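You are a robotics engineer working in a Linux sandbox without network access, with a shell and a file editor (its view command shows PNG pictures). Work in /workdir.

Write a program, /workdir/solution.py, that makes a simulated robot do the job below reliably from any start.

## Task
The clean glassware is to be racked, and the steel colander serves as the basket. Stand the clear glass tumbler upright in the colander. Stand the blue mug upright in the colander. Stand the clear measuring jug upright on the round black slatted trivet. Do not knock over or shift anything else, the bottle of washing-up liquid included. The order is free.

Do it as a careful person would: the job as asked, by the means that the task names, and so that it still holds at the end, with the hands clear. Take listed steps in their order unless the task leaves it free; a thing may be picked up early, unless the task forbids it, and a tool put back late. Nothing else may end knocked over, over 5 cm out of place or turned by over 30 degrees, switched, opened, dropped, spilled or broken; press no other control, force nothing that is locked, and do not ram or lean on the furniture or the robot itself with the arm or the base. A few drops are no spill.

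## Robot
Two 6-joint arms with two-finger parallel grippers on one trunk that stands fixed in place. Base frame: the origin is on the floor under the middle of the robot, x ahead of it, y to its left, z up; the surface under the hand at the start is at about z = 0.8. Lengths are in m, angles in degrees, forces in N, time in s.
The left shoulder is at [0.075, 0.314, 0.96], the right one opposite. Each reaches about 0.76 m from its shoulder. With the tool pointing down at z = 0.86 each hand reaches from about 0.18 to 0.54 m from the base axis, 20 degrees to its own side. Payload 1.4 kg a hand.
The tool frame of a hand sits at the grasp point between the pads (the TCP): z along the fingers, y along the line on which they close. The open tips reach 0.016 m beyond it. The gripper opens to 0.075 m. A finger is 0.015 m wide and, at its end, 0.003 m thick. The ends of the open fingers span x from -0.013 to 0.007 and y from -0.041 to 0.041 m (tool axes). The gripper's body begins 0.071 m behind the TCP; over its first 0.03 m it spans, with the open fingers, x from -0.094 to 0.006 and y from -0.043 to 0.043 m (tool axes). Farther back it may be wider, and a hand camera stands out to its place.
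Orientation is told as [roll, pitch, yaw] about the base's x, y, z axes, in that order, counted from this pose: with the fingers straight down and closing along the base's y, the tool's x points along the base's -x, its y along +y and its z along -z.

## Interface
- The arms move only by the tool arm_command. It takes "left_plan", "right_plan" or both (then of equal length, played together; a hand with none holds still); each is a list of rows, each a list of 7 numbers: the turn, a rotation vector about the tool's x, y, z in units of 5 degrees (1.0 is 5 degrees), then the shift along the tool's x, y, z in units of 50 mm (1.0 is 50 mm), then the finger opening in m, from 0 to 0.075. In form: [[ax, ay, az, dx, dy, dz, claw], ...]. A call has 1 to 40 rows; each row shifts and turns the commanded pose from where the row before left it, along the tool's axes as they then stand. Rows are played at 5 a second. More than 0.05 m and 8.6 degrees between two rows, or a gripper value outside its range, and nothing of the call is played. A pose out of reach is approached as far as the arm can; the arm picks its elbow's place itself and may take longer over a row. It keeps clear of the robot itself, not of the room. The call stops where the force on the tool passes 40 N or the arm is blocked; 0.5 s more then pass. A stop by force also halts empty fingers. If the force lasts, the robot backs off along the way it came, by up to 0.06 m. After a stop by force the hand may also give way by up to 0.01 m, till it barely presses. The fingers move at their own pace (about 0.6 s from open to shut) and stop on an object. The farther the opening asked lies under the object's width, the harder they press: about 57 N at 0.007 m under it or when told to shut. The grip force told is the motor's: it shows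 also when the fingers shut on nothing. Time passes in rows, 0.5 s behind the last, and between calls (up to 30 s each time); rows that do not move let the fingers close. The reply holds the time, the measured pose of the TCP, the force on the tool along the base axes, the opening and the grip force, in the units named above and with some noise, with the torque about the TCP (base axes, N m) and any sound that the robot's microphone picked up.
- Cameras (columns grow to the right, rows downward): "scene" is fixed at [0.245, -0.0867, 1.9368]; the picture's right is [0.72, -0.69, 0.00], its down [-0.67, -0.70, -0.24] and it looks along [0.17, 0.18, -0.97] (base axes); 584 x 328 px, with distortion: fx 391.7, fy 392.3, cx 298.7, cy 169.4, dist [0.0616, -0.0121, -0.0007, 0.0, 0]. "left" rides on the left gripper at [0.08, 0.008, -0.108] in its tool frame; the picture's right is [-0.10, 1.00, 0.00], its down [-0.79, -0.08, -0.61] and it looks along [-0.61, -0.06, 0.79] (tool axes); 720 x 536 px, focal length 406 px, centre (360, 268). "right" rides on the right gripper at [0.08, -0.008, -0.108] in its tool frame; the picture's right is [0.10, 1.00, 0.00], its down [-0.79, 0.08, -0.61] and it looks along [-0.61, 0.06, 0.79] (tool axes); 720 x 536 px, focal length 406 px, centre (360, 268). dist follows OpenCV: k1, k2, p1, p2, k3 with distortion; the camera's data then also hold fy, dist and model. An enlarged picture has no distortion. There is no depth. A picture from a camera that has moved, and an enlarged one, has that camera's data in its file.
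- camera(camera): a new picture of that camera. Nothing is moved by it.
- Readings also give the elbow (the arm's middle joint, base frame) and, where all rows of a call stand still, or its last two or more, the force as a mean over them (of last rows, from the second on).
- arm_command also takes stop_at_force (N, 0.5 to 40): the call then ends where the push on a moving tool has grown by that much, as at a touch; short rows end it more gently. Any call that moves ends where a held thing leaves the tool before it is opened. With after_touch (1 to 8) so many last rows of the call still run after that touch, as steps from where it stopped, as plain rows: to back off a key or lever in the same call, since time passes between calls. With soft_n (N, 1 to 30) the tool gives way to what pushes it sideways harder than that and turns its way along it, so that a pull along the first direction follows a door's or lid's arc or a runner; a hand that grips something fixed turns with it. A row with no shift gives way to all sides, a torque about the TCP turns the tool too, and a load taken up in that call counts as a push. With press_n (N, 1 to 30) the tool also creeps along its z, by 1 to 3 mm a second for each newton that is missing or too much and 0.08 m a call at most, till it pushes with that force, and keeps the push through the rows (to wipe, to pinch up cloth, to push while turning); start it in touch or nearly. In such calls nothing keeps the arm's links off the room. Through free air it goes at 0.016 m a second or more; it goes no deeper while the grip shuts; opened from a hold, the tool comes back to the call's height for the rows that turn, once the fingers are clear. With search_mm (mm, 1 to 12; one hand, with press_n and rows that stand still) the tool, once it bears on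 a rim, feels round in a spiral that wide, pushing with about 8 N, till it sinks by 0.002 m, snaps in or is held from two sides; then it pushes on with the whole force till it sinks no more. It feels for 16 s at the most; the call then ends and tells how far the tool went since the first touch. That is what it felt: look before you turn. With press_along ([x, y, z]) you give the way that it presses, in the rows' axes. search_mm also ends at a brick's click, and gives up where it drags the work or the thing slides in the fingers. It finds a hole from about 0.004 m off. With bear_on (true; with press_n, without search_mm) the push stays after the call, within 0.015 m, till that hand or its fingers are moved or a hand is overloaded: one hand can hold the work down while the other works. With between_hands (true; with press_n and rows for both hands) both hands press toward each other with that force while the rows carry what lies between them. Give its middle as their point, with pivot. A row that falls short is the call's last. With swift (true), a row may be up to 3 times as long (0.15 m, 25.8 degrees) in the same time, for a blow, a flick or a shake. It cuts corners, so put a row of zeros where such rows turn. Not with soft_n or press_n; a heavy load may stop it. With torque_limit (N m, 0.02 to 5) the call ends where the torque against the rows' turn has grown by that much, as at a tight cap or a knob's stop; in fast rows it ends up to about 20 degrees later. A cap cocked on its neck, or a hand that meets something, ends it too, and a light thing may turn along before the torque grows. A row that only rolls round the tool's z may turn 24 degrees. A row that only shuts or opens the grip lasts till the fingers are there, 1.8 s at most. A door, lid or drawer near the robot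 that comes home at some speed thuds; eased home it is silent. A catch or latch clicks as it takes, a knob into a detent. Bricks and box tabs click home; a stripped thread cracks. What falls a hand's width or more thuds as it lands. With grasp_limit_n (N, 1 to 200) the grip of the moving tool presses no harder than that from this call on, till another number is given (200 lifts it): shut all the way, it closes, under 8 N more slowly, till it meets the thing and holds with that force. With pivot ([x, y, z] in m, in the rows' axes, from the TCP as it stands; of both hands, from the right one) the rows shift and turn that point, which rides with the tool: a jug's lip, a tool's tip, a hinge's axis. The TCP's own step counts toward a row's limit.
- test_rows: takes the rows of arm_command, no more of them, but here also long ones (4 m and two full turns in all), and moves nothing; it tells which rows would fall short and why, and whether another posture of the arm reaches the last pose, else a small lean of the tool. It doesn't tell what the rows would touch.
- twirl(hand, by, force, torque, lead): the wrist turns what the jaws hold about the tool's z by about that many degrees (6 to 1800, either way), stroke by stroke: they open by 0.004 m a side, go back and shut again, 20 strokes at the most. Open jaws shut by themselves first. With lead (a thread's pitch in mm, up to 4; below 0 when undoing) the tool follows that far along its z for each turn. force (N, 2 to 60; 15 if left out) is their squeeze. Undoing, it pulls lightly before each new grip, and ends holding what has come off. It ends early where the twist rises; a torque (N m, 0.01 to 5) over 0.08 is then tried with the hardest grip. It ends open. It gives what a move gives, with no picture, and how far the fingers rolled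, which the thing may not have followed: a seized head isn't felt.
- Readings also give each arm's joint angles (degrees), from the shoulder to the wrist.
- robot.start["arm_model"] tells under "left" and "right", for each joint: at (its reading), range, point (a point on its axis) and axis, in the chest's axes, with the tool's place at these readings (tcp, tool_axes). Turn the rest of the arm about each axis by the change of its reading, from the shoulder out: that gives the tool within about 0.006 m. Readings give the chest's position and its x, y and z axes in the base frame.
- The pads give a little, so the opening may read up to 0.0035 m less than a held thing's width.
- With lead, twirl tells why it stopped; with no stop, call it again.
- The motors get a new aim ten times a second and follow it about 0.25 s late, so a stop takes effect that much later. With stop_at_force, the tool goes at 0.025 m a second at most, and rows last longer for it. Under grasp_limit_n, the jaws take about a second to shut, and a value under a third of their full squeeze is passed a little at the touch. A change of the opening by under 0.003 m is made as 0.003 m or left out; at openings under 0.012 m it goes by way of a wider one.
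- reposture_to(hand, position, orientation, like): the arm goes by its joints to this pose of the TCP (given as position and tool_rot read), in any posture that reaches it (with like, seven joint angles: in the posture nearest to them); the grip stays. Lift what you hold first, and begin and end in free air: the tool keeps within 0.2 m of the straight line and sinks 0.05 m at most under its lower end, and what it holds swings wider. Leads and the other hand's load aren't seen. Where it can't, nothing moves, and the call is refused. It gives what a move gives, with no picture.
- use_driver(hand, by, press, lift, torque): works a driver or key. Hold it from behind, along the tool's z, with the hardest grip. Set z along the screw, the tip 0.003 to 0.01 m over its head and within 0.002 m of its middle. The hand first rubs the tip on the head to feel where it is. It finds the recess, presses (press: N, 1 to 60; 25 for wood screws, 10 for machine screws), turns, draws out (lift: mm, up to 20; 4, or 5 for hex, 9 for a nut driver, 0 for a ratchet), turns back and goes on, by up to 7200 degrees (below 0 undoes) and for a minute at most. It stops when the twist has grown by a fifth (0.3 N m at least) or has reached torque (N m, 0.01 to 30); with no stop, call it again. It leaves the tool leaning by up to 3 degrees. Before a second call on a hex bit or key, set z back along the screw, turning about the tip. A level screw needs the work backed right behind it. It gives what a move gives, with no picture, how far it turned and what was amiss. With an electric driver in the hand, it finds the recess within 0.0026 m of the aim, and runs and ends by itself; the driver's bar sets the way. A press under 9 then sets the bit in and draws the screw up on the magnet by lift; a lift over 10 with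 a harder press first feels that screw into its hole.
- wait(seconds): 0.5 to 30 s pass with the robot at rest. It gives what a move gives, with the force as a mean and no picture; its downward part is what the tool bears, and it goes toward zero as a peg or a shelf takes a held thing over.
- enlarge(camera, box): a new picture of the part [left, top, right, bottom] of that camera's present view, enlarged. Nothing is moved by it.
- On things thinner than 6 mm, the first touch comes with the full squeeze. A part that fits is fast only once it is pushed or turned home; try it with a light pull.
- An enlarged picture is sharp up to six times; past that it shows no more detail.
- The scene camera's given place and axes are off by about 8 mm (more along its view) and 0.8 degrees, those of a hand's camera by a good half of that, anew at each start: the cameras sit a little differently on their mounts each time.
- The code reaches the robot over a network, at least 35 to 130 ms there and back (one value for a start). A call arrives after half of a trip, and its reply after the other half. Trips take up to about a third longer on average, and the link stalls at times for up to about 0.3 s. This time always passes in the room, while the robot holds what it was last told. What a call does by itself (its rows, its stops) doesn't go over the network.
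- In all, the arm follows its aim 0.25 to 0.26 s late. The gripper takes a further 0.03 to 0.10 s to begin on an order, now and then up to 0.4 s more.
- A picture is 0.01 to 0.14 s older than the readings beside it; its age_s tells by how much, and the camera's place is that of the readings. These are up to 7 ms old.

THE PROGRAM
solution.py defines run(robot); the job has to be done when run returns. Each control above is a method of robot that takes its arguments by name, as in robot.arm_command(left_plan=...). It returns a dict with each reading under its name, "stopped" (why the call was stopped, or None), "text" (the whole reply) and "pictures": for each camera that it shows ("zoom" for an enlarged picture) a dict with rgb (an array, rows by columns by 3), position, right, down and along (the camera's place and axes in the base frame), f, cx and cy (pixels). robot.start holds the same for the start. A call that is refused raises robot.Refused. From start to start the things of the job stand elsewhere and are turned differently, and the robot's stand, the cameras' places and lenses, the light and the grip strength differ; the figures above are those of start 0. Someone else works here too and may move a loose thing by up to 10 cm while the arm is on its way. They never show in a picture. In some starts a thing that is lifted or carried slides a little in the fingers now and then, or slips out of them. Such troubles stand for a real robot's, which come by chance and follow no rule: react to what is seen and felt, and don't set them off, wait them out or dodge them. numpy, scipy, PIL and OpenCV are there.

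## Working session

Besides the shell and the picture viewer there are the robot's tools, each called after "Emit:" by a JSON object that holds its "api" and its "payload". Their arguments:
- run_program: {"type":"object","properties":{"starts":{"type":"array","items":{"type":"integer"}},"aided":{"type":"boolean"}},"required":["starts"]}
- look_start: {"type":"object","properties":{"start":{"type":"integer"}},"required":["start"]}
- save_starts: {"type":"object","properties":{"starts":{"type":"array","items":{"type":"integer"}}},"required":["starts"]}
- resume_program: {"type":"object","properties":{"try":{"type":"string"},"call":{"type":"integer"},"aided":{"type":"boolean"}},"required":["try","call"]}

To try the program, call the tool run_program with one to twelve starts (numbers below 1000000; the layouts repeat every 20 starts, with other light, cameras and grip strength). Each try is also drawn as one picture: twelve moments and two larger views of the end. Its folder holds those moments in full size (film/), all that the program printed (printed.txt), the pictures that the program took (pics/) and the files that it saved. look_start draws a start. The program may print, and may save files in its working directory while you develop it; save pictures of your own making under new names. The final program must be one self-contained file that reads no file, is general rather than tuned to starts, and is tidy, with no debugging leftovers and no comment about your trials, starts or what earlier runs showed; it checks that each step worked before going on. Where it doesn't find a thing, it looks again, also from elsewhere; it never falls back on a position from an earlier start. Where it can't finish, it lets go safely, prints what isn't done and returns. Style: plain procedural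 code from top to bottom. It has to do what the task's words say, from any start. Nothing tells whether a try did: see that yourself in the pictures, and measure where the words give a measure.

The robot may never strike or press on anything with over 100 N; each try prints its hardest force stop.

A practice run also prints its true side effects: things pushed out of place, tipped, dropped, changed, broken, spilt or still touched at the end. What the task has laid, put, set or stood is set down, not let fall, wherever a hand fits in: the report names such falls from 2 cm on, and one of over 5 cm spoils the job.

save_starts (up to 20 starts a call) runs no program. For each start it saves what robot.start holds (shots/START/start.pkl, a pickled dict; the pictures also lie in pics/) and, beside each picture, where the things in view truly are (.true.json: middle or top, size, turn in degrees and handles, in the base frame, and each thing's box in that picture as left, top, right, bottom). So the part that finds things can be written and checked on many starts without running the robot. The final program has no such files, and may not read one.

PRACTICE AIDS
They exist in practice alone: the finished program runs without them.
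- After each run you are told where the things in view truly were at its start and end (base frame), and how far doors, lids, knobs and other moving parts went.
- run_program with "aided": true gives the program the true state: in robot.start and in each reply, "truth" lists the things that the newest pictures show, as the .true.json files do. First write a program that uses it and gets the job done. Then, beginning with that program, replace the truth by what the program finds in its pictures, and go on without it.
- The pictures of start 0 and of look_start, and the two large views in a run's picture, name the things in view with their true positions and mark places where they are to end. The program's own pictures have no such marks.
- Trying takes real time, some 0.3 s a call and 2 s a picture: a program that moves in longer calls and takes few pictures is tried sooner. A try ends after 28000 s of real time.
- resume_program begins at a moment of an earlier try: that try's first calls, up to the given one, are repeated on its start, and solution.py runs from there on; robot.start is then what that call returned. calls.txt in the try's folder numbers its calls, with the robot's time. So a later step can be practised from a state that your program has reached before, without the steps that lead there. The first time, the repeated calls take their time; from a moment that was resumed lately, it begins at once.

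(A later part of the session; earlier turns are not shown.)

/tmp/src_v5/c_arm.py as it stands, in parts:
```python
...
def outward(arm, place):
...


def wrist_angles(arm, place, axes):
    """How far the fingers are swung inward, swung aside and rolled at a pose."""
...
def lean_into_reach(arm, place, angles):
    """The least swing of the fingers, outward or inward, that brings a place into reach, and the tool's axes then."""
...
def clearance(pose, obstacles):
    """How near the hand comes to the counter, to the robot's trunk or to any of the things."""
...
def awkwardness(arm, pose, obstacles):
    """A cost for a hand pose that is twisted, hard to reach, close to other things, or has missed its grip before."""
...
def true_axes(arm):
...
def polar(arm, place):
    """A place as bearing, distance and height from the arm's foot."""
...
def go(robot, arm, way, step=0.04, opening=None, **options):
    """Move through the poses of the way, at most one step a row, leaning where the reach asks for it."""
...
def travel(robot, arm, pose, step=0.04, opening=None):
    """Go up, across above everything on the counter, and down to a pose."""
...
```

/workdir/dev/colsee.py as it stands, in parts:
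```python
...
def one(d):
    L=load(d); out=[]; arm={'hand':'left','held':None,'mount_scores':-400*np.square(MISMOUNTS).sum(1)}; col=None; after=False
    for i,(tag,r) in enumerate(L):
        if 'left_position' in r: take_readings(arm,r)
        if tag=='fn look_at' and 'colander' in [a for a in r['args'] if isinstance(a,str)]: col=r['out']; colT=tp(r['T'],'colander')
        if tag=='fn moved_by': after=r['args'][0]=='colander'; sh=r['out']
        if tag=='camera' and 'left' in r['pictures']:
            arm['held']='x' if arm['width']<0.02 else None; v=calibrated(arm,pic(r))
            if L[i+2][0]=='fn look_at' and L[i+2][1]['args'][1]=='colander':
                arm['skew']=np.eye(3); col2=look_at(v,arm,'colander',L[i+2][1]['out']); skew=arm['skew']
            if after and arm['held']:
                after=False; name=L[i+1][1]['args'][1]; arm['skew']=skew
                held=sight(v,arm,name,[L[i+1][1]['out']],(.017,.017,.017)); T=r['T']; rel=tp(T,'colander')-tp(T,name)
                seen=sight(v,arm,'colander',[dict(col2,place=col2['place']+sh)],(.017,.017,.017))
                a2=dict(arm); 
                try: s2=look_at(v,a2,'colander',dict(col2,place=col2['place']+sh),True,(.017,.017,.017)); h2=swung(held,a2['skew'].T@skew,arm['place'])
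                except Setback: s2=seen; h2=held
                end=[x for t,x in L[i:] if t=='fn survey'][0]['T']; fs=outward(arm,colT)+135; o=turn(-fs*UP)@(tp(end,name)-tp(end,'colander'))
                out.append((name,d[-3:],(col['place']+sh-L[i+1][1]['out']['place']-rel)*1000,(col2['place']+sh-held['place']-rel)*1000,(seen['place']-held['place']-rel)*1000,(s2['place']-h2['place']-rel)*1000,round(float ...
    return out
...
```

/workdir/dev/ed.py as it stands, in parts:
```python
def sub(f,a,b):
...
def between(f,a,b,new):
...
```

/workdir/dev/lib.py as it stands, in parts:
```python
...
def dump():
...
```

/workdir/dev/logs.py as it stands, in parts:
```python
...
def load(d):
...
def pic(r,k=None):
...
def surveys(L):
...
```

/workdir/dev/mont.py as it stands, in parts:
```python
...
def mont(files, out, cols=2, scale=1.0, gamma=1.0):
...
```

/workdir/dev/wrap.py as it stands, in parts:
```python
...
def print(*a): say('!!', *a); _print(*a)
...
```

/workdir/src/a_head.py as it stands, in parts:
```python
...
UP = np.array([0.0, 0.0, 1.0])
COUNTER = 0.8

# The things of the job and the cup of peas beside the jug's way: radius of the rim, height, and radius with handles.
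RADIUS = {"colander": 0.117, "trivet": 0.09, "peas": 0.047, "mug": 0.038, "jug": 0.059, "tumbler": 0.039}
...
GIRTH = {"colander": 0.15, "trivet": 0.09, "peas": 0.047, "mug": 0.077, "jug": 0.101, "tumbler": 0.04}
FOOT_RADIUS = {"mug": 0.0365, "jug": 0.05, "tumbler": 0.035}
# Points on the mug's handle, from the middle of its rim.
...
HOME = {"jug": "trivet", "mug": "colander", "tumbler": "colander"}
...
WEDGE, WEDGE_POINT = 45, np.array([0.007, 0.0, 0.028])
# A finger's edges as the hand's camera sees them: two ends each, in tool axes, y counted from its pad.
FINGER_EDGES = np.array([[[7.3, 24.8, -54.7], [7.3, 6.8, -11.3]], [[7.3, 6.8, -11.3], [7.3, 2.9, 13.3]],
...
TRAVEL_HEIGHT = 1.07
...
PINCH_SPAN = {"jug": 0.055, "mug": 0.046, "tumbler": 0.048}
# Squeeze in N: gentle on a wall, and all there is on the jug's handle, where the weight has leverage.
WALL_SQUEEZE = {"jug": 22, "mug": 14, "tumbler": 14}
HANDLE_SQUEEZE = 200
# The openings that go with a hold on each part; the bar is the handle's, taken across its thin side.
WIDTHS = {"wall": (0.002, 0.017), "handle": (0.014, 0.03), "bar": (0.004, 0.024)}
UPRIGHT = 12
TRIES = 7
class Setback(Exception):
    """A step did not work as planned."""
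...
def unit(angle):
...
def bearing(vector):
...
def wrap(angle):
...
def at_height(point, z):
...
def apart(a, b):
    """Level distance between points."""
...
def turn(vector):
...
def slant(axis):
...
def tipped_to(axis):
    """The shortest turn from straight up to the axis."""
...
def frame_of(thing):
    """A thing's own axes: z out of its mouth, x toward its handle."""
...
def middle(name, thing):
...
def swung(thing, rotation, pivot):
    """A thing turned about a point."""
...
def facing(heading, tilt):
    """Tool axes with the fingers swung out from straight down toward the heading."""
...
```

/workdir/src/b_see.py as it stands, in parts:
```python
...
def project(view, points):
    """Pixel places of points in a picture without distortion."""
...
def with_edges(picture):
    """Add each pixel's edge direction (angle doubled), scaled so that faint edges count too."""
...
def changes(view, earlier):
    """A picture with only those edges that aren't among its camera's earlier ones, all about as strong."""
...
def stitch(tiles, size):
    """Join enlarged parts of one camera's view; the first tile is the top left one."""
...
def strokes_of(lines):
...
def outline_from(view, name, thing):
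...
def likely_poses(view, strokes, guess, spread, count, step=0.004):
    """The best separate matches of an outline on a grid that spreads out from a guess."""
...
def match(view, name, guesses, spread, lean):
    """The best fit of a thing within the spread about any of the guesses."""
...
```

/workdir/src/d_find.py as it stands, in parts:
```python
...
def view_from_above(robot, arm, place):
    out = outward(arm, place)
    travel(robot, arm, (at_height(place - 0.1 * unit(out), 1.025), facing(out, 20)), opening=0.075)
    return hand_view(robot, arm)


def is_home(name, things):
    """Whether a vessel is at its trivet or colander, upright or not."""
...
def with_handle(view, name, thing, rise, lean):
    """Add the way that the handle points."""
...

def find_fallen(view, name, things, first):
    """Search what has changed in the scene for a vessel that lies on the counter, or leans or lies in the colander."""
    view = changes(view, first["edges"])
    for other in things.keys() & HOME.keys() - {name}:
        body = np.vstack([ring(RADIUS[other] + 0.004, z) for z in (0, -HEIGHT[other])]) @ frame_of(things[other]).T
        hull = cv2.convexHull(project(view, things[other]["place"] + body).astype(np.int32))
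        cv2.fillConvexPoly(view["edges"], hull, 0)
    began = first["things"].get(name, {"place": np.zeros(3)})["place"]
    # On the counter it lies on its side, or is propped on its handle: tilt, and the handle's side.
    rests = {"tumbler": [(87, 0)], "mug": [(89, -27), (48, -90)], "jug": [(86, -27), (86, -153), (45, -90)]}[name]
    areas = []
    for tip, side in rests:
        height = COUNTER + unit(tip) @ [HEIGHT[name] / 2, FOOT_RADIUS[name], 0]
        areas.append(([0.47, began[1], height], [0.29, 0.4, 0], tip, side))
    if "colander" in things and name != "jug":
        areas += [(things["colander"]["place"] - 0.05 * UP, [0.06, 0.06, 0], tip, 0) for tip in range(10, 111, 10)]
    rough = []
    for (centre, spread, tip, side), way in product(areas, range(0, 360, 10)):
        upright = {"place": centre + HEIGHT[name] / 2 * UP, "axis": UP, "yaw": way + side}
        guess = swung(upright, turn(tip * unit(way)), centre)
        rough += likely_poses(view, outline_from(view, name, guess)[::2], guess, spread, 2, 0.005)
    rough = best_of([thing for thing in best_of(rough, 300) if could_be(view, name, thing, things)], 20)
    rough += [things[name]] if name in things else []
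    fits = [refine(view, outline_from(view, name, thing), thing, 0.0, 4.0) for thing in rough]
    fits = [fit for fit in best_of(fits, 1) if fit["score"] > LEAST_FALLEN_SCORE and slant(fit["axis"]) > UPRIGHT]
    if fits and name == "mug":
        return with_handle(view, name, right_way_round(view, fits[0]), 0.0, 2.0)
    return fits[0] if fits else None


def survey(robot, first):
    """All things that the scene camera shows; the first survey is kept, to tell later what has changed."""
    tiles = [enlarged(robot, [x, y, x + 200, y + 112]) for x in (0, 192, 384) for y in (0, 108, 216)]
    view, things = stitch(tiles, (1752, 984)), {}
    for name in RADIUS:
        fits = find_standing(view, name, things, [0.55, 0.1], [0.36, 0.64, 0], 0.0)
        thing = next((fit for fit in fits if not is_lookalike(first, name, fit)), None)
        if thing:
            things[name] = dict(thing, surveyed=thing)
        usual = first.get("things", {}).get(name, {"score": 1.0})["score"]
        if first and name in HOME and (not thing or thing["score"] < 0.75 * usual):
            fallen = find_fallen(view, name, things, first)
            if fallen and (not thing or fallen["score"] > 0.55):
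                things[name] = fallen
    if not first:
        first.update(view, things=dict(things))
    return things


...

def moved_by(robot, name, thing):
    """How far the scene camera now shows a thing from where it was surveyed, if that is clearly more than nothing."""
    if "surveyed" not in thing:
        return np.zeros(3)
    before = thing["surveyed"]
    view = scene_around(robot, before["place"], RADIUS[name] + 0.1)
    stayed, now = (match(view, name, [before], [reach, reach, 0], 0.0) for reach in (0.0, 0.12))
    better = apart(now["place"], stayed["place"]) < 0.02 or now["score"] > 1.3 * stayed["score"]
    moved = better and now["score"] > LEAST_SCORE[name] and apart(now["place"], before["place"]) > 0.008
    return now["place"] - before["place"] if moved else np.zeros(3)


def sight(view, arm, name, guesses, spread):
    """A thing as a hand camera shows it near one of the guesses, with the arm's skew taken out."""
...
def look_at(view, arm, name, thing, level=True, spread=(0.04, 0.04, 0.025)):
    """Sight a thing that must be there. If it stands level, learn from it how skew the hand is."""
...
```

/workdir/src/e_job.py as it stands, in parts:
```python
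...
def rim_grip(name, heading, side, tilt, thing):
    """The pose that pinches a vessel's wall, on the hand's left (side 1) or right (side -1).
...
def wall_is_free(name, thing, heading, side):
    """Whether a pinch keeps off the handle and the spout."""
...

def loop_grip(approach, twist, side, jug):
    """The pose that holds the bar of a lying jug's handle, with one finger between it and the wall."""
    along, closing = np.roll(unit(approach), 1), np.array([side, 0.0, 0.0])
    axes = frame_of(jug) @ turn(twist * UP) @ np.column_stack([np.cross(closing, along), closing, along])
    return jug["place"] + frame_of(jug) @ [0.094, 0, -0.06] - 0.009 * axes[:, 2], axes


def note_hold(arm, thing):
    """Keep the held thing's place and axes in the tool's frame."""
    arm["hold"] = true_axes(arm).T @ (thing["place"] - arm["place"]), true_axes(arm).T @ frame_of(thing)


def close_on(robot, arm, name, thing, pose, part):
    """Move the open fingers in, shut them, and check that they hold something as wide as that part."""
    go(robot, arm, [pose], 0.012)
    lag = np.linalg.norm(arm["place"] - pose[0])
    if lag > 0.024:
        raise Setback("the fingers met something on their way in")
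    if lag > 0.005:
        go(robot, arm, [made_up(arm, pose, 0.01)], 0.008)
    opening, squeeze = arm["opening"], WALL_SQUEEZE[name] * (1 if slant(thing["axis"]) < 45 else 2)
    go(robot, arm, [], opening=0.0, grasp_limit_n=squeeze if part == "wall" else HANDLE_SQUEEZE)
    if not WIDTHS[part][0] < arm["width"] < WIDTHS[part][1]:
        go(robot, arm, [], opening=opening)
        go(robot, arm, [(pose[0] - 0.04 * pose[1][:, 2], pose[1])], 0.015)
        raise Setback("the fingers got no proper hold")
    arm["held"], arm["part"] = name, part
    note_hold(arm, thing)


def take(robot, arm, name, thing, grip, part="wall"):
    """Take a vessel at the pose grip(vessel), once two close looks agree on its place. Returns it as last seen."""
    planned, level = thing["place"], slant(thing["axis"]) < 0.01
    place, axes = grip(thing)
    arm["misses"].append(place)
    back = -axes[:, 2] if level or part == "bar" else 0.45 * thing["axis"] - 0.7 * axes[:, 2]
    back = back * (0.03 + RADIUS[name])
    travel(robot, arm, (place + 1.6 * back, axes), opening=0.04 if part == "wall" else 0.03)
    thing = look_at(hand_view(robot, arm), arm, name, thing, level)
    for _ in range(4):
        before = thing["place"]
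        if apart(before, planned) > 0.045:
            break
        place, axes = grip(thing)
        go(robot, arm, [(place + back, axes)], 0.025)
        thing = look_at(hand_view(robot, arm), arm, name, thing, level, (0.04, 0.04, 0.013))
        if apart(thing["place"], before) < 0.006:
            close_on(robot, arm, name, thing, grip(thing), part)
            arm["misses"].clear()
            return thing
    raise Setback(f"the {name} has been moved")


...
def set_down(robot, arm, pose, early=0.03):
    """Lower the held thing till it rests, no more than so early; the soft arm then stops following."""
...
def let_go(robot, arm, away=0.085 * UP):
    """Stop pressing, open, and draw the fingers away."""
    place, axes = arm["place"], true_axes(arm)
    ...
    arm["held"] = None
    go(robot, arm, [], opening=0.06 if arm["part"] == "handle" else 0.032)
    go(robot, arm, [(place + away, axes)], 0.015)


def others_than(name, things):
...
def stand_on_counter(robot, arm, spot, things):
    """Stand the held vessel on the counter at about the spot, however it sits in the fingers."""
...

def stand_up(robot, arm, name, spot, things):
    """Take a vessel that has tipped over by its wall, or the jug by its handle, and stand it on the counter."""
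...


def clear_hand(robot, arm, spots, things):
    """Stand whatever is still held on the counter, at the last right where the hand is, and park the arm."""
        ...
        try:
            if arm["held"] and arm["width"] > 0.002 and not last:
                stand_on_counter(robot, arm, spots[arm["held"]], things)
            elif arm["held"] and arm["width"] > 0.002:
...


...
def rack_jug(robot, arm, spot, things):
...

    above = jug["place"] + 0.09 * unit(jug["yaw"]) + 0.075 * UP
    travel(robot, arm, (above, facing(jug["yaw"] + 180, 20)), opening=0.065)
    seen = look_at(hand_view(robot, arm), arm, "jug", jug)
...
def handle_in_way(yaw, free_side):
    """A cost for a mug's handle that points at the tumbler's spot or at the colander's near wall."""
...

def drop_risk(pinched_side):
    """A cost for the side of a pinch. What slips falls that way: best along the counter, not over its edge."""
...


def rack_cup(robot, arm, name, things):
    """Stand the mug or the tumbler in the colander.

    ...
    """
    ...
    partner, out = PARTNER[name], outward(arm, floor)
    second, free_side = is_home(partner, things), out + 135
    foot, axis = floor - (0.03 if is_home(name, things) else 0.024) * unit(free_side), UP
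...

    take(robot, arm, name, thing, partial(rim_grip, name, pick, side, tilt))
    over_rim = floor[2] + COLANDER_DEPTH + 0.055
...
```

View /tmp/f.png

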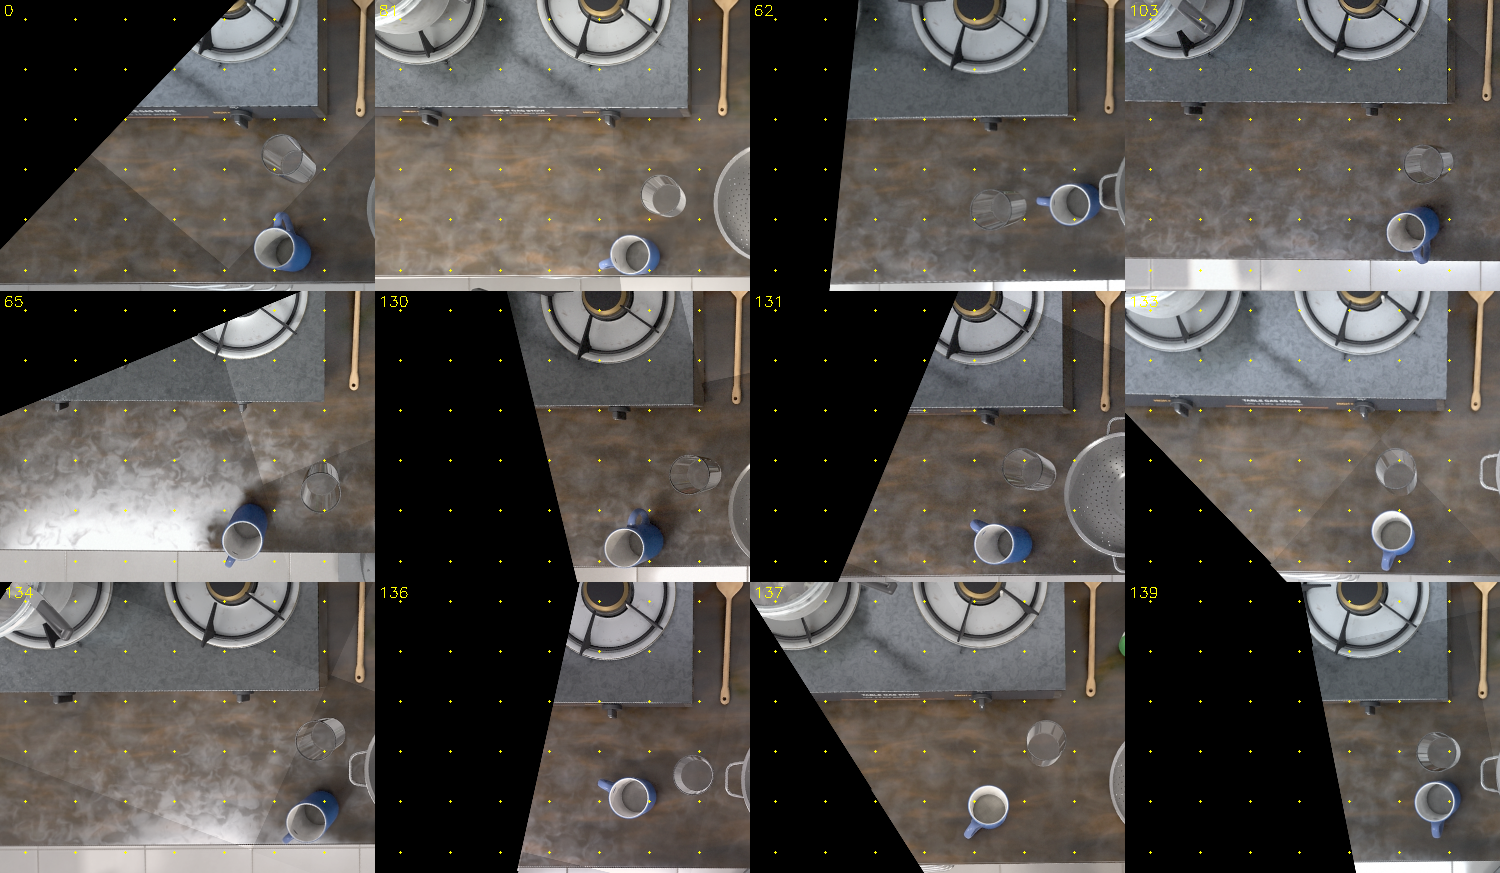

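```bash
cd /workdir && cat > /tmp/b.py <<'EOF'
import sys,glob,os; sys.path.insert(0,'/workdir/dev')
from logs import *
exec(''.join(open('/workdir/src/'+n).read() for n in ('a_head.py','b_see.py','c_arm.py','d_find.py')))
ims=[]; keep=[]
for d in sorted(glob.glob('/workdir/runs/0[123]*')):
    if not os.path.exists(d+'/log.pkl') or 'stand_up' not in open(d+'/trace.txt').read() and 'TIP8' not in open(d+'/trace.txt').read(): continue
    L=load(d); cam=None
    for t,r in L:
        if t=='arm_command': last=r
        if t=='camera' and 'scene' not in r['pictures']: cam=r
        if t=='fn look_at' and slant(r['out']['axis'])>70 and r['args'][0]['width']>0.07:
            keep.append((d[14:],r['args'][1],cam,r['args'][0],r['out']))
pickle.dump(keep,open('/tmp/handlying.pkl','wb')); print([(k[0],k[1],round(float(k[4]['score']),2)) for k in keep])
seen=set()
for d,n,cam,arm,t in keep:
    if n!='mug' or d in seen: continue
    seen.add(d); v=with_edges(pic(cam)); t=swung(t,arm['skew'],arm['place']); y=t['yaw']; t=match(v,'mug',[t],(.02,.02,.02),2.0); t=with_handle(v,'mug',t,0,0); F=frame_of(t)
    Z,X=np.meshgrid(np.arange(0.01,-0.105,-0.0003),np.arange(0.02,0.095,0.0003),indexing='ij')
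    im=cv2.remap(v['rgb'],(project(v,t['place']+np.dstack([X,0*X,Z])@F.T)-0.5).astype(np.float32),None,cv2.INTER_LINEAR)
    for x in np.arange(.03,.091,.01):
        for z in np.arange(0,-.101,-.01): cv2.circle(im,(int((x-.02)/.0003),int((0.01-z)/.0003)),1,(255,255,0),-1)
    print(d,'handle dir',F[:,0].round(2),'yaw',round(y),t['yaw']); ims.append(im)
mont(ims[:6],'/tmp/f.png',6,1.0,0.65)
EOF
python3 /tmp/b.py
```

```text
[('015_start0', 'jug', 0.53), ('015_start0', 'jug', 0.76), ('015_start0', 'mug', 1.22), ('015_start0', 'mug', 1.45), ('015_start0', 'mug', 1.45), ('015_start0', 'mug', 1.45), ('015_start0', 'mug', 1.46), ('015_start0', 'mug', 1.59), ('015_start0', 'tumbler', 0.84), ('015_start0', 'tumbler', 0.86), ('015_start0', 'tumbler', 0.81), ('015_start0', 'tumbler', 0.83), ('015_start0', 'tumbler', 0.83), ('015_start0', 'tumbler', 0.8), ('015_start0', 'tumbler', 0.81), ('015_start12', 'jug', 0.76), ('015_start12', 'jug', 0.74), ('015_start12', 'jug', 0.77), ('015_start12', 'jug', 0.78), ('015_start12', 'jug', 0.77), ('015_start12', 'jug', 0.76), ('015_start12', 'jug', 0.76), ('015_start3', 'tumbler', 0.82), ('015_start3', 'tumbler', 0.8), ('015_start6', 'mug', 1.56), ('015_start6', 'tumbler', 0.93), ('016_start62', 'jug', 0.59), ('016_start62', 'jug', 0.61), ('016_start62', 'jug', 0.59), ('016_start62', 'jug', 0.63), ('032_start138', 'mug', 0.93), ('032_start138', 'mug', 0.93), ('032_start138', 'mug', 0.91), ('032_start138', 'mug', 0.87), ('032_start138', 'mug', 0.89)]
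015_start0 handle dir [ 0.66  0.71 -0.24] yaw 23 33.0
015_start6 handle dir [ 0.86  0.42 -0.29] yaw 49 42.0
032_start138 handle dir [-0.1  -0.11  0.99] yaw 56 -9.0
```

View /tmp/f.png

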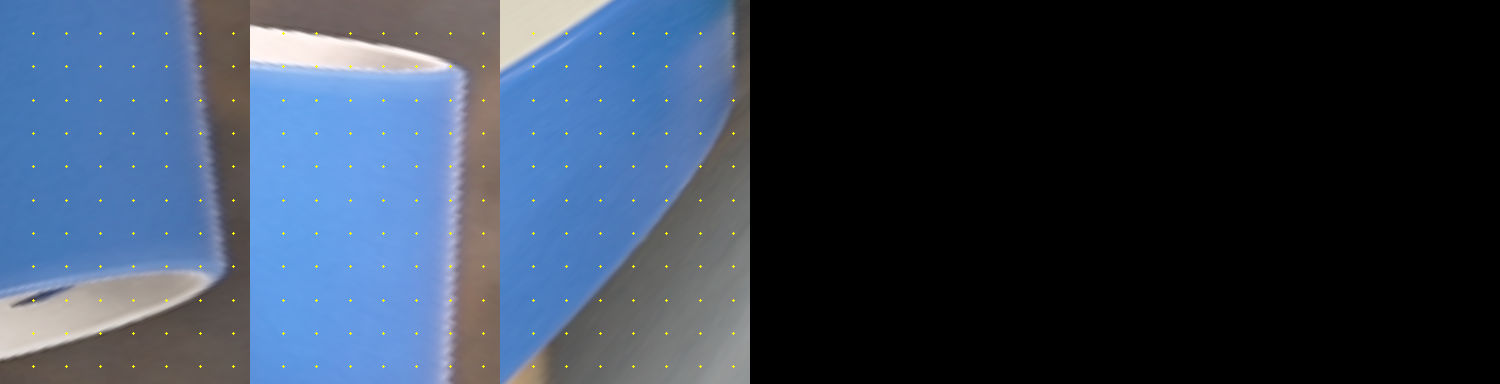

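```bash
cd /workdir && cat > /tmp/b.py <<'EOF'
import sys,glob,os; sys.path.insert(0,'/workdir/dev')
from logs import *
exec(''.join(open('/workdir/src/'+n).read() for n in ('a_head.py','b_see.py','c_arm.py','d_find.py')))
keep=pickle.load(open('/tmp/handlying.pkl','rb')); seen=set(); ims=[]; im2=[]
for d,n,cam,arm,t in keep:
    if n!='mug' or d in seen: continue
    seen.add(d); ims.append(cv2.resize(pic(cam)['rgb'],(480,357))); print(cam['T']['mug'])
    c=np.array(cam['T']['mug']['centre'])
    s=min(surveys(load('/workdir/runs/'+d)),key=lambda s:np.linalg.norm(s[-1]['T']['mug']['centre']-c)); v=stitch([with_edges(pic(t)) for t in s],(1752,984))
    X,Y=np.meshgrid(c[0]+np.linspace(0.11,-0.11,357),c[1]+np.linspace(.148,-.148,480),indexing='ij')
    im2.append(cv2.remap(v['rgb'],(project(v,np.dstack([X,Y,0*X+.83]))-0.5).astype(np.float32),None,cv2.INTER_LINEAR))
mont(ims+im2,'/tmp/f.png',3,1.0,0.65)
EOF
python3 /tmp/b.py
```

```text
{'name': 'mug', 'centre': [0.342, 0.385, 0.831], 'size': [0.116, 0.078, 0.095], 'yaw': 45.0, 'tilt': 89, 'foot_top_z': [0.769, 0.892], 'handles': [[0.371, 0.425, 0.807]]}
{'name': 'mug', 'centre': [0.4, 0.332, 0.831], 'size': [0.116, 0.078, 0.095], 'yaw': 26.0, 'tilt': 89, 'foot_top_z': [0.769, 0.892], 'handles': [[0.44, 0.361, 0.807]]}
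{'name': 'mug', 'centre': [0.654, 0.184, 0.831], 'size': [0.116, 0.078, 0.095], 'yaw': 88.0, 'tilt': 89, 'foot_top_z': [0.769, 0.892], 'handles': [[0.664, 0.232, 0.807]]}
```

View /tmp/f.png

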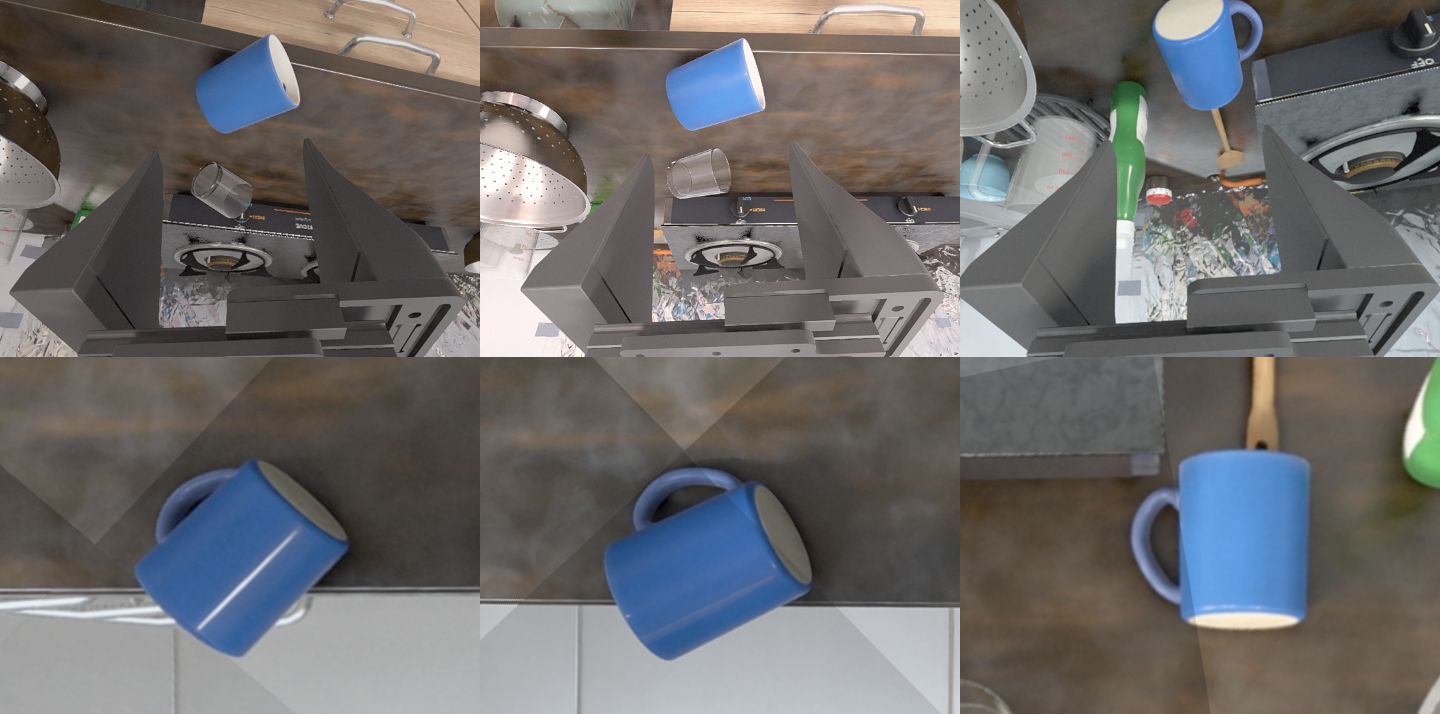

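```bash
cd /workdir && cat > /tmp/e.py <<'EOF'
import sys; sys.path.insert(0,'/workdir/dev')
from ed import *
between(A,'# The things of the job and','FOOT_RADIUS =','''# The things: radius of the rim, height, and radius with the handles. The cup of peas and the stove are only
# to be kept clear of; the stove's front, with its knobs, counts as the side of a very wide round thing.
RADIUS = {"colander": 0.117, "trivet": 0.09, "mug": 0.038, "jug": 0.059, "tumbler": 0.039, "peas": 0.047, "stove": 5}
HEIGHT = {"colander": 0.125, "trivet": 0.018, "mug": 0.095, "jug": 0.145, "tumbler": 0.092, "peas": 0.075,
          "stove": 0.078}
GIRTH = {"colander": 0.15, "trivet": 0.09, "mug": 0.077, "jug": 0.101, "tumbler": 0.04, "peas": 0.047, "stove": 5.02}
''')
sub(A,'''# Squeeze in N: gentle on a wall, and all there is on the jug's handle, where the weight has leverage.
WALL_SQUEEZE = {"jug": 22, "mug": 14, "tumbler": 14}
''','''# Squeeze in N: gentle on a vessel itself, and all there is on the jug's handle, where the weight has leverage.
SQUEEZE = {"jug": 22, "mug": 14, "tumbler": 14}
''')
between(A,'# The openings that go with','UPRIGHT =','''# The opening with which the fingers come to each part and leave it, and those that go with a hold on it.
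OPENINGS = {"wall": (0.04, 0.032), "handle": (0.065, 0.06), "body": (0.075, 0.075)}
WIDTHS = {"wall": (0.002, 0.017), "handle": (0.014, 0.03), "body": (0.055, 0.077)}
''')
sub(E,'WALL_SQUEEZE[name]','SQUEEZE[name]')
sub(E,'grasp_limit_n=squeeze if part == "wall" else HANDLE_SQUEEZE)','grasp_limit_n=HANDLE_SQUEEZE if part == "handle" else squeeze)')
between(E,'def loop_grip(','def note_hold','''def body_grip(name, way, tilt, cup):
    """The pose that holds a lying cup across its body with the fingertips; the way counts from its mouth's."""
    axes = facing(bearing(cup["axis"]) + way, tilt)
    return middle(name, cup) - 0.008 * cup["axis"] - 0.006 * UP - axes @ FINGERTIP, axes


''')
sub(A,'''# A finger's edges as''','''FINGERTIP = np.array([0.007, 0.0, 0.016])
# A finger's edges as''')
sub(E,'if level or part == "bar" else','if level or part == "body" else')
sub(E,'opening=0.04 if part == "wall" else 0.03)','opening=OPENINGS[part][0])')
sub(E,'opening=0.06 if arm["part"] == "handle" else 0.032)','opening=OPENINGS[arm["part"]][1])')
sub(E,'20)), opening=0.065)','20)), opening=OPENINGS["handle"][0])')
between(E,'def stand_up(','def clear_hand','''def lay_handier(robot, arm, name, cup, others):
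    """Draw a lying cup by its body to the middle of the free counter, and turn it so that the hand gets at its mouth."""
    centre, plans = middle(name, cup), []
    for spin, aside in product(range(-120, 121, 20), np.linspace(-0.2, 0.2, 9)):
        shift = np.array([others["colander"]["place"][0] - centre[0], aside, 0])
        stages = [swung(dict(cup, place=cup["place"] + done * shift), turn(done * spin * UP), centre + done * shift)
                  for done in np.linspace(0, 1, 5)]
        room = [min(apart(middle(name, stage), middle(other, thing)) - GIRTH[other] for other, thing in others.items())
                for stage in stages]
        place, axes = rim_grip(name, bearing(stages[-1]["axis"]), 1, 40, stages[-1])
        cost = max(awkwardness(arm, (place - back * axes[:, 2], axes), others) for back in (0, 0.1))
        cost += 5000 * max(0, min(room[0], 0.065) - min(room)) + 200 * abs(aside) + 0.2 * abs(spin)
        for way, tilt in product((0, 180), range(0, 51, 10)):
            grip = partial(body_grip, name, way, tilt)
            hardest = max(awkwardness(arm, grip(stage), others) for stage in stages)
            plans.append((cost + hardest + tilt, len(plans), grip, stages))
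    grip, stages = min(plans)[2:]
    place, axes = grip(cup)
    if clearance((place, axes), others) < -0.01 or lean_into_reach(arm, place, wrist_angles(arm, place, axes))[0] > 5:
        raise Setback(f"the {name} lies where the hand can't get at it")
    take(robot, arm, name, cup, grip, "body")
    go(robot, arm, [(place + 0.025 * UP, axes) for place, axes in map(grip, stages)], 0.015)
    set_down(robot, arm, grip(stages[-1]))
    let_go(robot, arm)


def stand_up(robot, arm, name, spot, things):
    """Take a vessel that has tipped over by its wall and stand it on the counter, or else lay it handier for that."""
    things = {**things, **find_stove(robot, middle(name, things[name]))}
    thing = look_at(view_from_above(robot, arm, middle(name, things[name])), arm, name, things[name], False)
    others, standing, plans = others_than(name, things), at_height(spot, COUNTER + HEIGHT[name]), []
    for heading, side, tilt in product(range(0, 360, 15), (1, -1), range(-20, 61, 10)):
        grip = partial(rim_grip, name, heading, side, tilt)
        place, axes = grip(thing)
        poses = (place + 0.006 * UP, axes), (place - 0.07 * axes[:, 2], axes)
        if wall_is_free(name, thing, heading, side) and min(clearance(pose, others) for pose in poses) > 0.003:
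            if lean_into_reach(arm, place, wrist_angles(arm, place, axes))[0] < 5:
                stood = [turn(spin * UP) @ tipped_to(thing["axis"]).T for spin in range(0, 360, 30)]
                cost = min(awkwardness(arm, (standing + by @ (place - thing["place"]), by @ axes), others)
                           for by in stood)
                cost += max(awkwardness(arm, pose, others) for pose in poses)
                plans.append((cost + slant(-axes[:, 2]) + abs(tilt - WEDGE / 2), len(plans), grip))
    if plans:
        take(robot, arm, name, thing, min(plans)[2])
        go(robot, arm, [(at_height(arm["place"], TRAVEL_HEIGHT - 0.02), true_axes(arm))], 0.02)
        stand_on_counter(robot, arm, spot, things)
    elif name == "jug" or is_home(name, things):
        raise Setback(f"the {name} lies where the hand can't get at it")
    else:
        lay_handier(robot, arm, name, thing, others)


''')
sub(E,'''            if arm["held"] and arm["width"] > 0.002 and not last:
''','''            if arm["held"] and arm["width"] > 0.002 and arm["part"] != "body" and not last:
''')
# cups: free side and the side of the pinch
between(E,'def drop_risk(','def rack_cup','''def drop_risk(pinched_side, cup, colander):
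    """A cost for the side of a pinch. What slips falls that way: best along the free counter, not over its edge."""
    safest = bearing([colander["place"][0] - cup["place"][0], 0.4])
    return 0.9 * abs(wrap(pinched_side - safest)) + 90 * max(0, unit(safest + 15)[0] - unit(pinched_side)[0])


''')
between(E,'''    second, free_side = is_home(partner''','''    take(robot, arm, name, thing, partial(rim_grip, name, pick''','''    second, stands = is_home(partner, things), []
    for free_side in out + np.array([135] if second else [135, 115, 155, 95]):
        foot, axis = floor - (0.03 if is_home(name, things) else 0.024) * unit(free_side), UP
        if second:
            neighbour = middle(partner, things[partner])
            free_side = bearing(floor + 0.004 * unit(free_side) - neighbour)
            foot = neighbour + 0.08 * unit(free_side)
            raised = max(0, apart(foot, floor) - 0.025)
            foot = at_height(foot, floor[2] + raised)
            if raised > 0.01:  # the slope will push the foot toward the neighbour
                axis = turn(3 * unit(free_side - 90)) @ UP
        stands.append((foot, axis, free_side))

    plans = []
    for (foot, axis, free_side), side, tilt in product(stands, (1, -1), (20, 24, 29, 35)):
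        standing = {"place": foot + HEIGHT[name] * UP, "axis": UP}
        picks = [(awkwardness(arm, rim_grip(name, heading, side, tilt, thing), others)
                  + drop_risk(heading + 90 * side, thing, things["colander"]), heading)
                 for heading in outward(arm, thing["place"]) + np.arange(-80, 81, 10)
                 if wall_is_free(name, thing, heading, side)]
        puts = [(awkwardness(arm, rim_grip(name, heading, side, tilt, standing), {}), heading)
                for heading in out + np.arange(-90, 91, 10)
                if not second or abs(wrap(heading + 90 * side - free_side)) < 80]
        for (pick_cost, pick), (put_cost, put) in product(picks, puts):
            in_way = handle_in_way(thing["yaw"] + put - pick, free_side) if name == "mug" else 0
            cost = pick_cost + 2 * put_cost + in_way + 4 * tilt + 0.3 * abs(wrap(free_side - out - 135))
            plans.append((cost, len(plans), foot, axis, side, tilt, pick, put))
    foot, axis, side, tilt, pick, put = min(plans)[2:]

''')
# finding
sub(D,'''    out = outward(arm, place)
    travel(robot, arm, (at_height(place - 0.1 * unit(out), 1.025), facing(out, 20)), opening=0.075)
''','''    out, distance, _ = polar(arm, place)
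    hand = at_height(place - np.clip(distance - 0.43, 0.1, 0.17) * unit(out), 1.025)
    travel(robot, arm, (hand, facing(out, 20)), opening=0.075)
''')
between(D,'def find_fallen(','    for other in things.keys()','''def find_fallen(view, name, things, centre, spread, earlier):
    """Search a picture's new edges for a vessel that lies on the counter, or leans or lies in the colander."""
    view, rise = changes(view, earlier), min(spread[2], 0.003)
''')
sub(D,'''    began = first["things"].get(name, {"place": np.zeros(3)})["place"]
''','')
sub(D,'''areas.append(([0.47, began[1], height], [0.29, 0.4, 0], tip, side))''','''areas.append((at_height(centre, height), spread, tip, side))''')
sub(D,'''    if "colander" in things and name != "jug":
        areas +=''','''    if "colander" in things and name != "jug" and not rise:
        areas +=''')
sub(D,'''    for (centre, spread, tip, side), way in product(areas, range(0, 360, 10)):
        upright = {"place": centre + HEIGHT[name] / 2 * UP, "axis": UP, "yaw": way + side}
        guess = swung(upright, turn(tip * unit(way)), centre)
        rough += likely_poses(view, outline_from(view, name, guess)[::2], guess, spread, 2, 0.005)''','''    for (place, extent, tip, side), way in product(areas, range(0, 360, 10)):
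        upright = {"place": place + HEIGHT[name] / 2 * UP, "axis": UP, "yaw": way + side}
        guess = swung(upright, turn(tip * unit(way)), place)
        rough += likely_poses(view, outline_from(view, name, guess)[::2], guess, extent, 2, 0.005)''')
sub(D,'outline_from(view, name, thing), thing, 0.0, 4.0) for thing in rough]','outline_from(view, name, thing), thing, rise, 4.0) for thing in rough]')
sub(D,'''    for name in RADIUS:
        fits = find_standing''','''    for name in ("colander", "trivet", "peas", "mug", "jug", "tumbler"):
        fits = find_standing''')
between(D,'''        usual = first.get("things"''','''            if fallen and (not thing''','''        began = first.get("things", {}).get(name, {"place": np.zeros(3), "score": 1.0})
        if first and name in HOME and (not thing or thing["score"] < 0.75 * began["score"]):
            fallen = find_fallen(view, name, things, [0.47, began["place"][1]], [0.29, 0.4, 0], first["edges"])
''')
sub(D,'''def moved_by(robot''','''def find_stove(robot, place):
    """The stove by its name, if its front edge shows behind a place on the left part of the counter."""
    if place[1] < 0.05:
        return {}
    guess = {"place": np.array([0.66, place[1] + 0.08, COUNTER + HEIGHT["stove"]]), "axis": UP, "yaw": 0.0}
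    edge = strokes_of([np.linspace([0, -0.08, 0], [0, 0.08, 0], 40)])
    fit = likely_poses(scene_around(robot, guess["place"], 0.25), edge, guess, [0.12, 0.12, 0], 1, 0.002)[0]
    return {"stove": dict(fit, place=fit["place"] + [RADIUS["stove"], 0, 0])} if fit["score"] > 0.6 else {}


def moved_by(robot''')
EOF
python3 /tmp/e.py && cat > /tmp/g.py <<'EOF'
import sys,glob,os,time; sys.path.insert(0,'/workdir/dev')
from logs import *
from multiprocessing import Pool
cv2.setNumThreads(1)
exec(''.join(open('/workdir/src/'+n).read() for n in ('a_head.py','b_see.py','c_arm.py','d_find.py','e_job.py')))
out=pickle.load(open('/tmp/firsts.pkl','rb'))
def scene_around(v,*a): return v
def one(n):
    tiles=out[n]; T=tiles[-1]['T']; v=stitch([with_edges(pic(t)) for t in tiles],(1752,984)); p=np.array(T['cup of peas']['centre']); s=f'{n}:'
    for y in (.47,.7):
        f=find_stove(v,p+[-.1,y,0]).get('stove'); s+=f" {(f['place'][0]-5-p[0])*1000:.0f}/{f['score']:.1f}" if f else ' -'
    return s
with Pool(2) as p: print(*p.map(one,sorted(out)),sep=' | ')
keep=pickle.load(open('/tmp/handlying.pkl','rb')); seen=set(); K=[]
for k in keep:
    if k[:2] not in seen: seen.add(k[:2]); K.append(k)
def two(i):
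    d,n,cam,arm,t=K[i]; v=with_edges(pic(cam)); s=d+' '+n
    for name in ('mug','tumbler'):
      for off in ([0.0,0,0],[.08,.1,0]):
        t0=time.process_time(); f=find_fallen(v,name,{},middle(n,t)+off,[.18,.18,.003],0*v['edges']); T=cam['T'][name]
        s+=f" | {name[:3]} t{T['tilt']} "+(f"e{apart(middle(name,f),np.array(T['centre']))*1000:.0f} s{f['score']:.2f}" if f else 'none')+f' {time.process_time()-t0:.0f}s'
    return s
with Pool(2) as p: print(*p.map(two,range(len(K))),sep='\n')
EOF
time python3 /tmp/g.py
```

```text
0: 26/1.3 24/1.3 | 2: 30/1.4 32/1.5 | 3: 12/1.1 12/1.2 | 6: 16/1.0 18/1.0 | 7: 20/1.2 20/1.3 | 11: 32/1.1 32/1.1 | 12: 6/1.4 6/1.4 | 15: 36/1.2 36/1.1 | 18: 22/1.2 24/1.3 | 41: 16/1.5 16/1.5 | 43: 20/1.5 20/1.3 | 44: 24/1.3 24/1.3 | 45: 30/1.1 - | 46: 24/1.3 24/1.3 | 48: 18/1.1 18/1.0 | 49: 24/1.0 26/1.0 | 50: 14/1.0 16/0.7 | 52: 22/1.2 22/1.1 | 53: 6/1.3 6/1.2 | 54: 26/1.2 26/1.2 | 56: 14/1.2 14/1.1 | 62: 6/1.2 6/1.2 | 64: 26/0.8 - | 65: 20/0.8 22/0.8 | 67: 24/1.3 24/1.2 | 71: 6/1.2 6/1.1 | 73: 2/0.9 2/0.7 | 74: 24/1.3 24/1.3 | 78: 34/1.3 34/1.3 | 79: 30/1.6 32/1.4 | 81: 22/1.3 22/1.4 | 89: 14/1.5 14/1.6 | 93: 10/1.3 10/1.2 | 95: 16/0.7 - | 96: 30/1.1 30/0.7 | 103: 34/1.3 34/1.3 | 104: 18/0.8 - | 106: 22/0.8 - | 108: 44/1.1 44/0.9 | 110: 16/1.2 16/1.1 | 114: 34/1.1 34/0.9 | 117: 16/1.3 18/1.2 | 130: 12/1.2 12/1.1 | 131: 6/1.2 6/1.3 | 132: 18/1.4 20/1.4 | 133: 22/1.5 24/1.3 | 134: 24/1.3 24/1.2 | 135: 30/1.3 30/1.2 | 136: -2/1.3 -2/1.4 | 137: 22/1.3 20/1.1 | 138: 10/1.2 10/1.3 | 139: 4/1.2 4/1.2
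015_start0 jug | mug t89 none 2s | mug t89 none 2s | tum t87 e538 s0.56 3s | tum t87 e538 s0.58 3s
015_start0 mug | mug t89 e15 s1.10 4s | mug t89 e15 s1.10 4s | tum t87 e250 s0.81 3s | tum t87 e250 s0.81 3s
015_start0 tumbler | mug t0 none 2s | mug t0 none 2s | tum t87 e6 s0.66 3s | tum t87 e6 s0.66 2s
015_start12 jug | mug t0 none 3s | mug t0 none 3s | tum t0 e574 s0.64 3s | tum t0 e644 s0.64 4s
015_start3 tumbler | mug t49 e127 s0.89 3s | mug t49 e127 s0.89 2s | tum t87 e13 s0.60 3s | tum t87 e13 s0.60 2s
015_start6 mug | mug t89 e17 s1.10 3s | mug t89 e18 s1.09 3s | tum t87 e207 s0.82 4s | tum t87 e207 s0.81 3s
015_start6 tumbler | mug t0 none 2s | mug t0 none 2s | tum t87 e4 s0.69 3s | tum t87 e4 s0.72 2s
016_start62 jug | mug t0 none 2s | mug t0 none 3s | tum t0 e805 s0.74 3s | tum t0 e668 s0.75 3s
032_start138 mug | mug t89 e26 s0.96 3s | mug t89 e26 s0.96 3s | tum t0 e239 s0.63 3s | tum t0 e239 s0.63 3s
real	1m13.112s
user	2m8.847s
sys	0m2.403s
```

```bash
cd /workdir && cat > /tmp/e.py <<'EOF'
import sys; sys.path.insert(0,'/workdir/dev')
from ed import *
between(D,'def find_stove(','    edge = strokes_of','''def find_stove(robot, colander):
    """The stove under its name, if its front edge shows to the left of the colander."""
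    guess = {"place": np.array([0.66, colander["place"][1] + 0.33, COUNTER + HEIGHT["stove"]]), "axis": UP, "yaw": 0.0}
''')
sub(E,'''    things = {**things, **find_stove(robot, middle(name, things[name]))}
''','''    if name != "jug":
        things = {**things, **find_stove(robot, things["colander"])}
''')
EOF
python3 /tmp/e.py && cat > /tmp/g.py <<'EOF'
import sys,glob,os,time; sys.path.insert(0,'/workdir/dev')
from logs import *
from multiprocessing import Pool
cv2.setNumThreads(1)
exec(''.join(open('/workdir/src/'+n).read() for n in ('a_head.py','b_see.py','c_arm.py','d_find.py','e_job.py')))
keep=pickle.load(open('/tmp/handlying.pkl','rb')); seen=set(); K=[]
for k in keep:
    if k[:2] not in seen: seen.add(k[:2]); K.append(k)
def two(i):
    d,n,cam,arm,t=K[i]; v=with_edges(pic(cam)); s=d+' '+n; L=load('/workdir/runs/'+d); e=with_edges(pic(L[0][1],arm['hand']))['edges']
    sv=min([r for tt,r in L if tt=='fn survey'],key=lambda r:sum(np.linalg.norm(np.subtract(r['T'][q]['centre'],cam['T'][q]['centre'])) for q in HOME))['out']
    im=v['rgb'].copy()
    for name in ('mug','tumbler'):
      for off in ([0.0,0,0],[.0,.3,0]):
        f=find_fallen(v,name,others_than(name,sv),middle(n,t)+off,[.18,.18,.003],e); T=cam['T'][name]
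        if f:
            g=sight(v,arm,name,[swung(f,arm['skew'].T,arm['place'])],(.01,.01,.01))
            for a,b in project(v,f['place']+outline_from(v,name,f)@frame_of(f).T).astype(int): cv2.line(im,tuple(a),tuple(b),(255,255,0),1)
        s+=f" | {name[:3]} t{T['tilt']} "+(f"e{apart(middle(name,g),np.array(T['centre']))*1000:.0f} s{f['score']:.2f} {g['score']:.2f} z{middle(name,g)[2]:.3f} t{slant(g['axis']):.0f}" if f else 'none')
    return s,im
with Pool(2) as p: R=p.map(two,range(len(K)))
print(*[r[0] for r in R],sep='\n'); mont([r[1] for r in R],'/tmp/f.png',3,0.6,0.65)
EOF
time python3 /tmp/g.py
```

```text
015_start0 jug | mug t89 none | mug t89 none | tum t87 e542 s0.53 0.86 z0.817 t82 | tum t87 e266 s0.57 0.50 z0.806 t75
015_start0 mug | mug t89 e25 s1.03 1.54 z0.853 t85 | mug t89 none | tum t87 none | tum t87 none
015_start0 tumbler | mug t0 none | mug t0 none | tum t87 e158 s0.59 0.77 z0.807 t69 | tum t87 none
015_start12 jug | mug t0 none | mug t0 none | tum t0 e504 s0.57 0.74 z0.792 t91 | tum t0 e324 s0.44 0.52 z0.869 t97
015_start3 tumbler | mug t49 e50 s0.48 0.72 z0.757 t66 | mug t49 none | tum t87 e9 s0.56 0.81 z0.824 t88 | tum t87 e349 s0.48 0.36 z0.808 t116
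015_start6 mug | mug t89 e24 s1.02 1.57 z0.845 t88 | mug t89 none | tum t87 e16 s0.70 1.02 z0.839 t85 | tum t87 none
015_start6 tumbler | mug t0 none | mug t0 none | tum t87 e2 s0.66 0.93 z0.836 t85 | tum t87 none
016_start62 jug | mug t0 none | mug t0 none | tum t0 e803 s0.59 1.02 z0.898 t114 | tum t0 none
032_start138 mug | mug t89 e23 s0.88 0.93 z0.844 t97 | mug t89 none | tum t0 e342 s0.51 0.50 z0.832 t86 | tum t0 none
real	1m20.325s
user	2m19.172s
sys	0m4.031s
```

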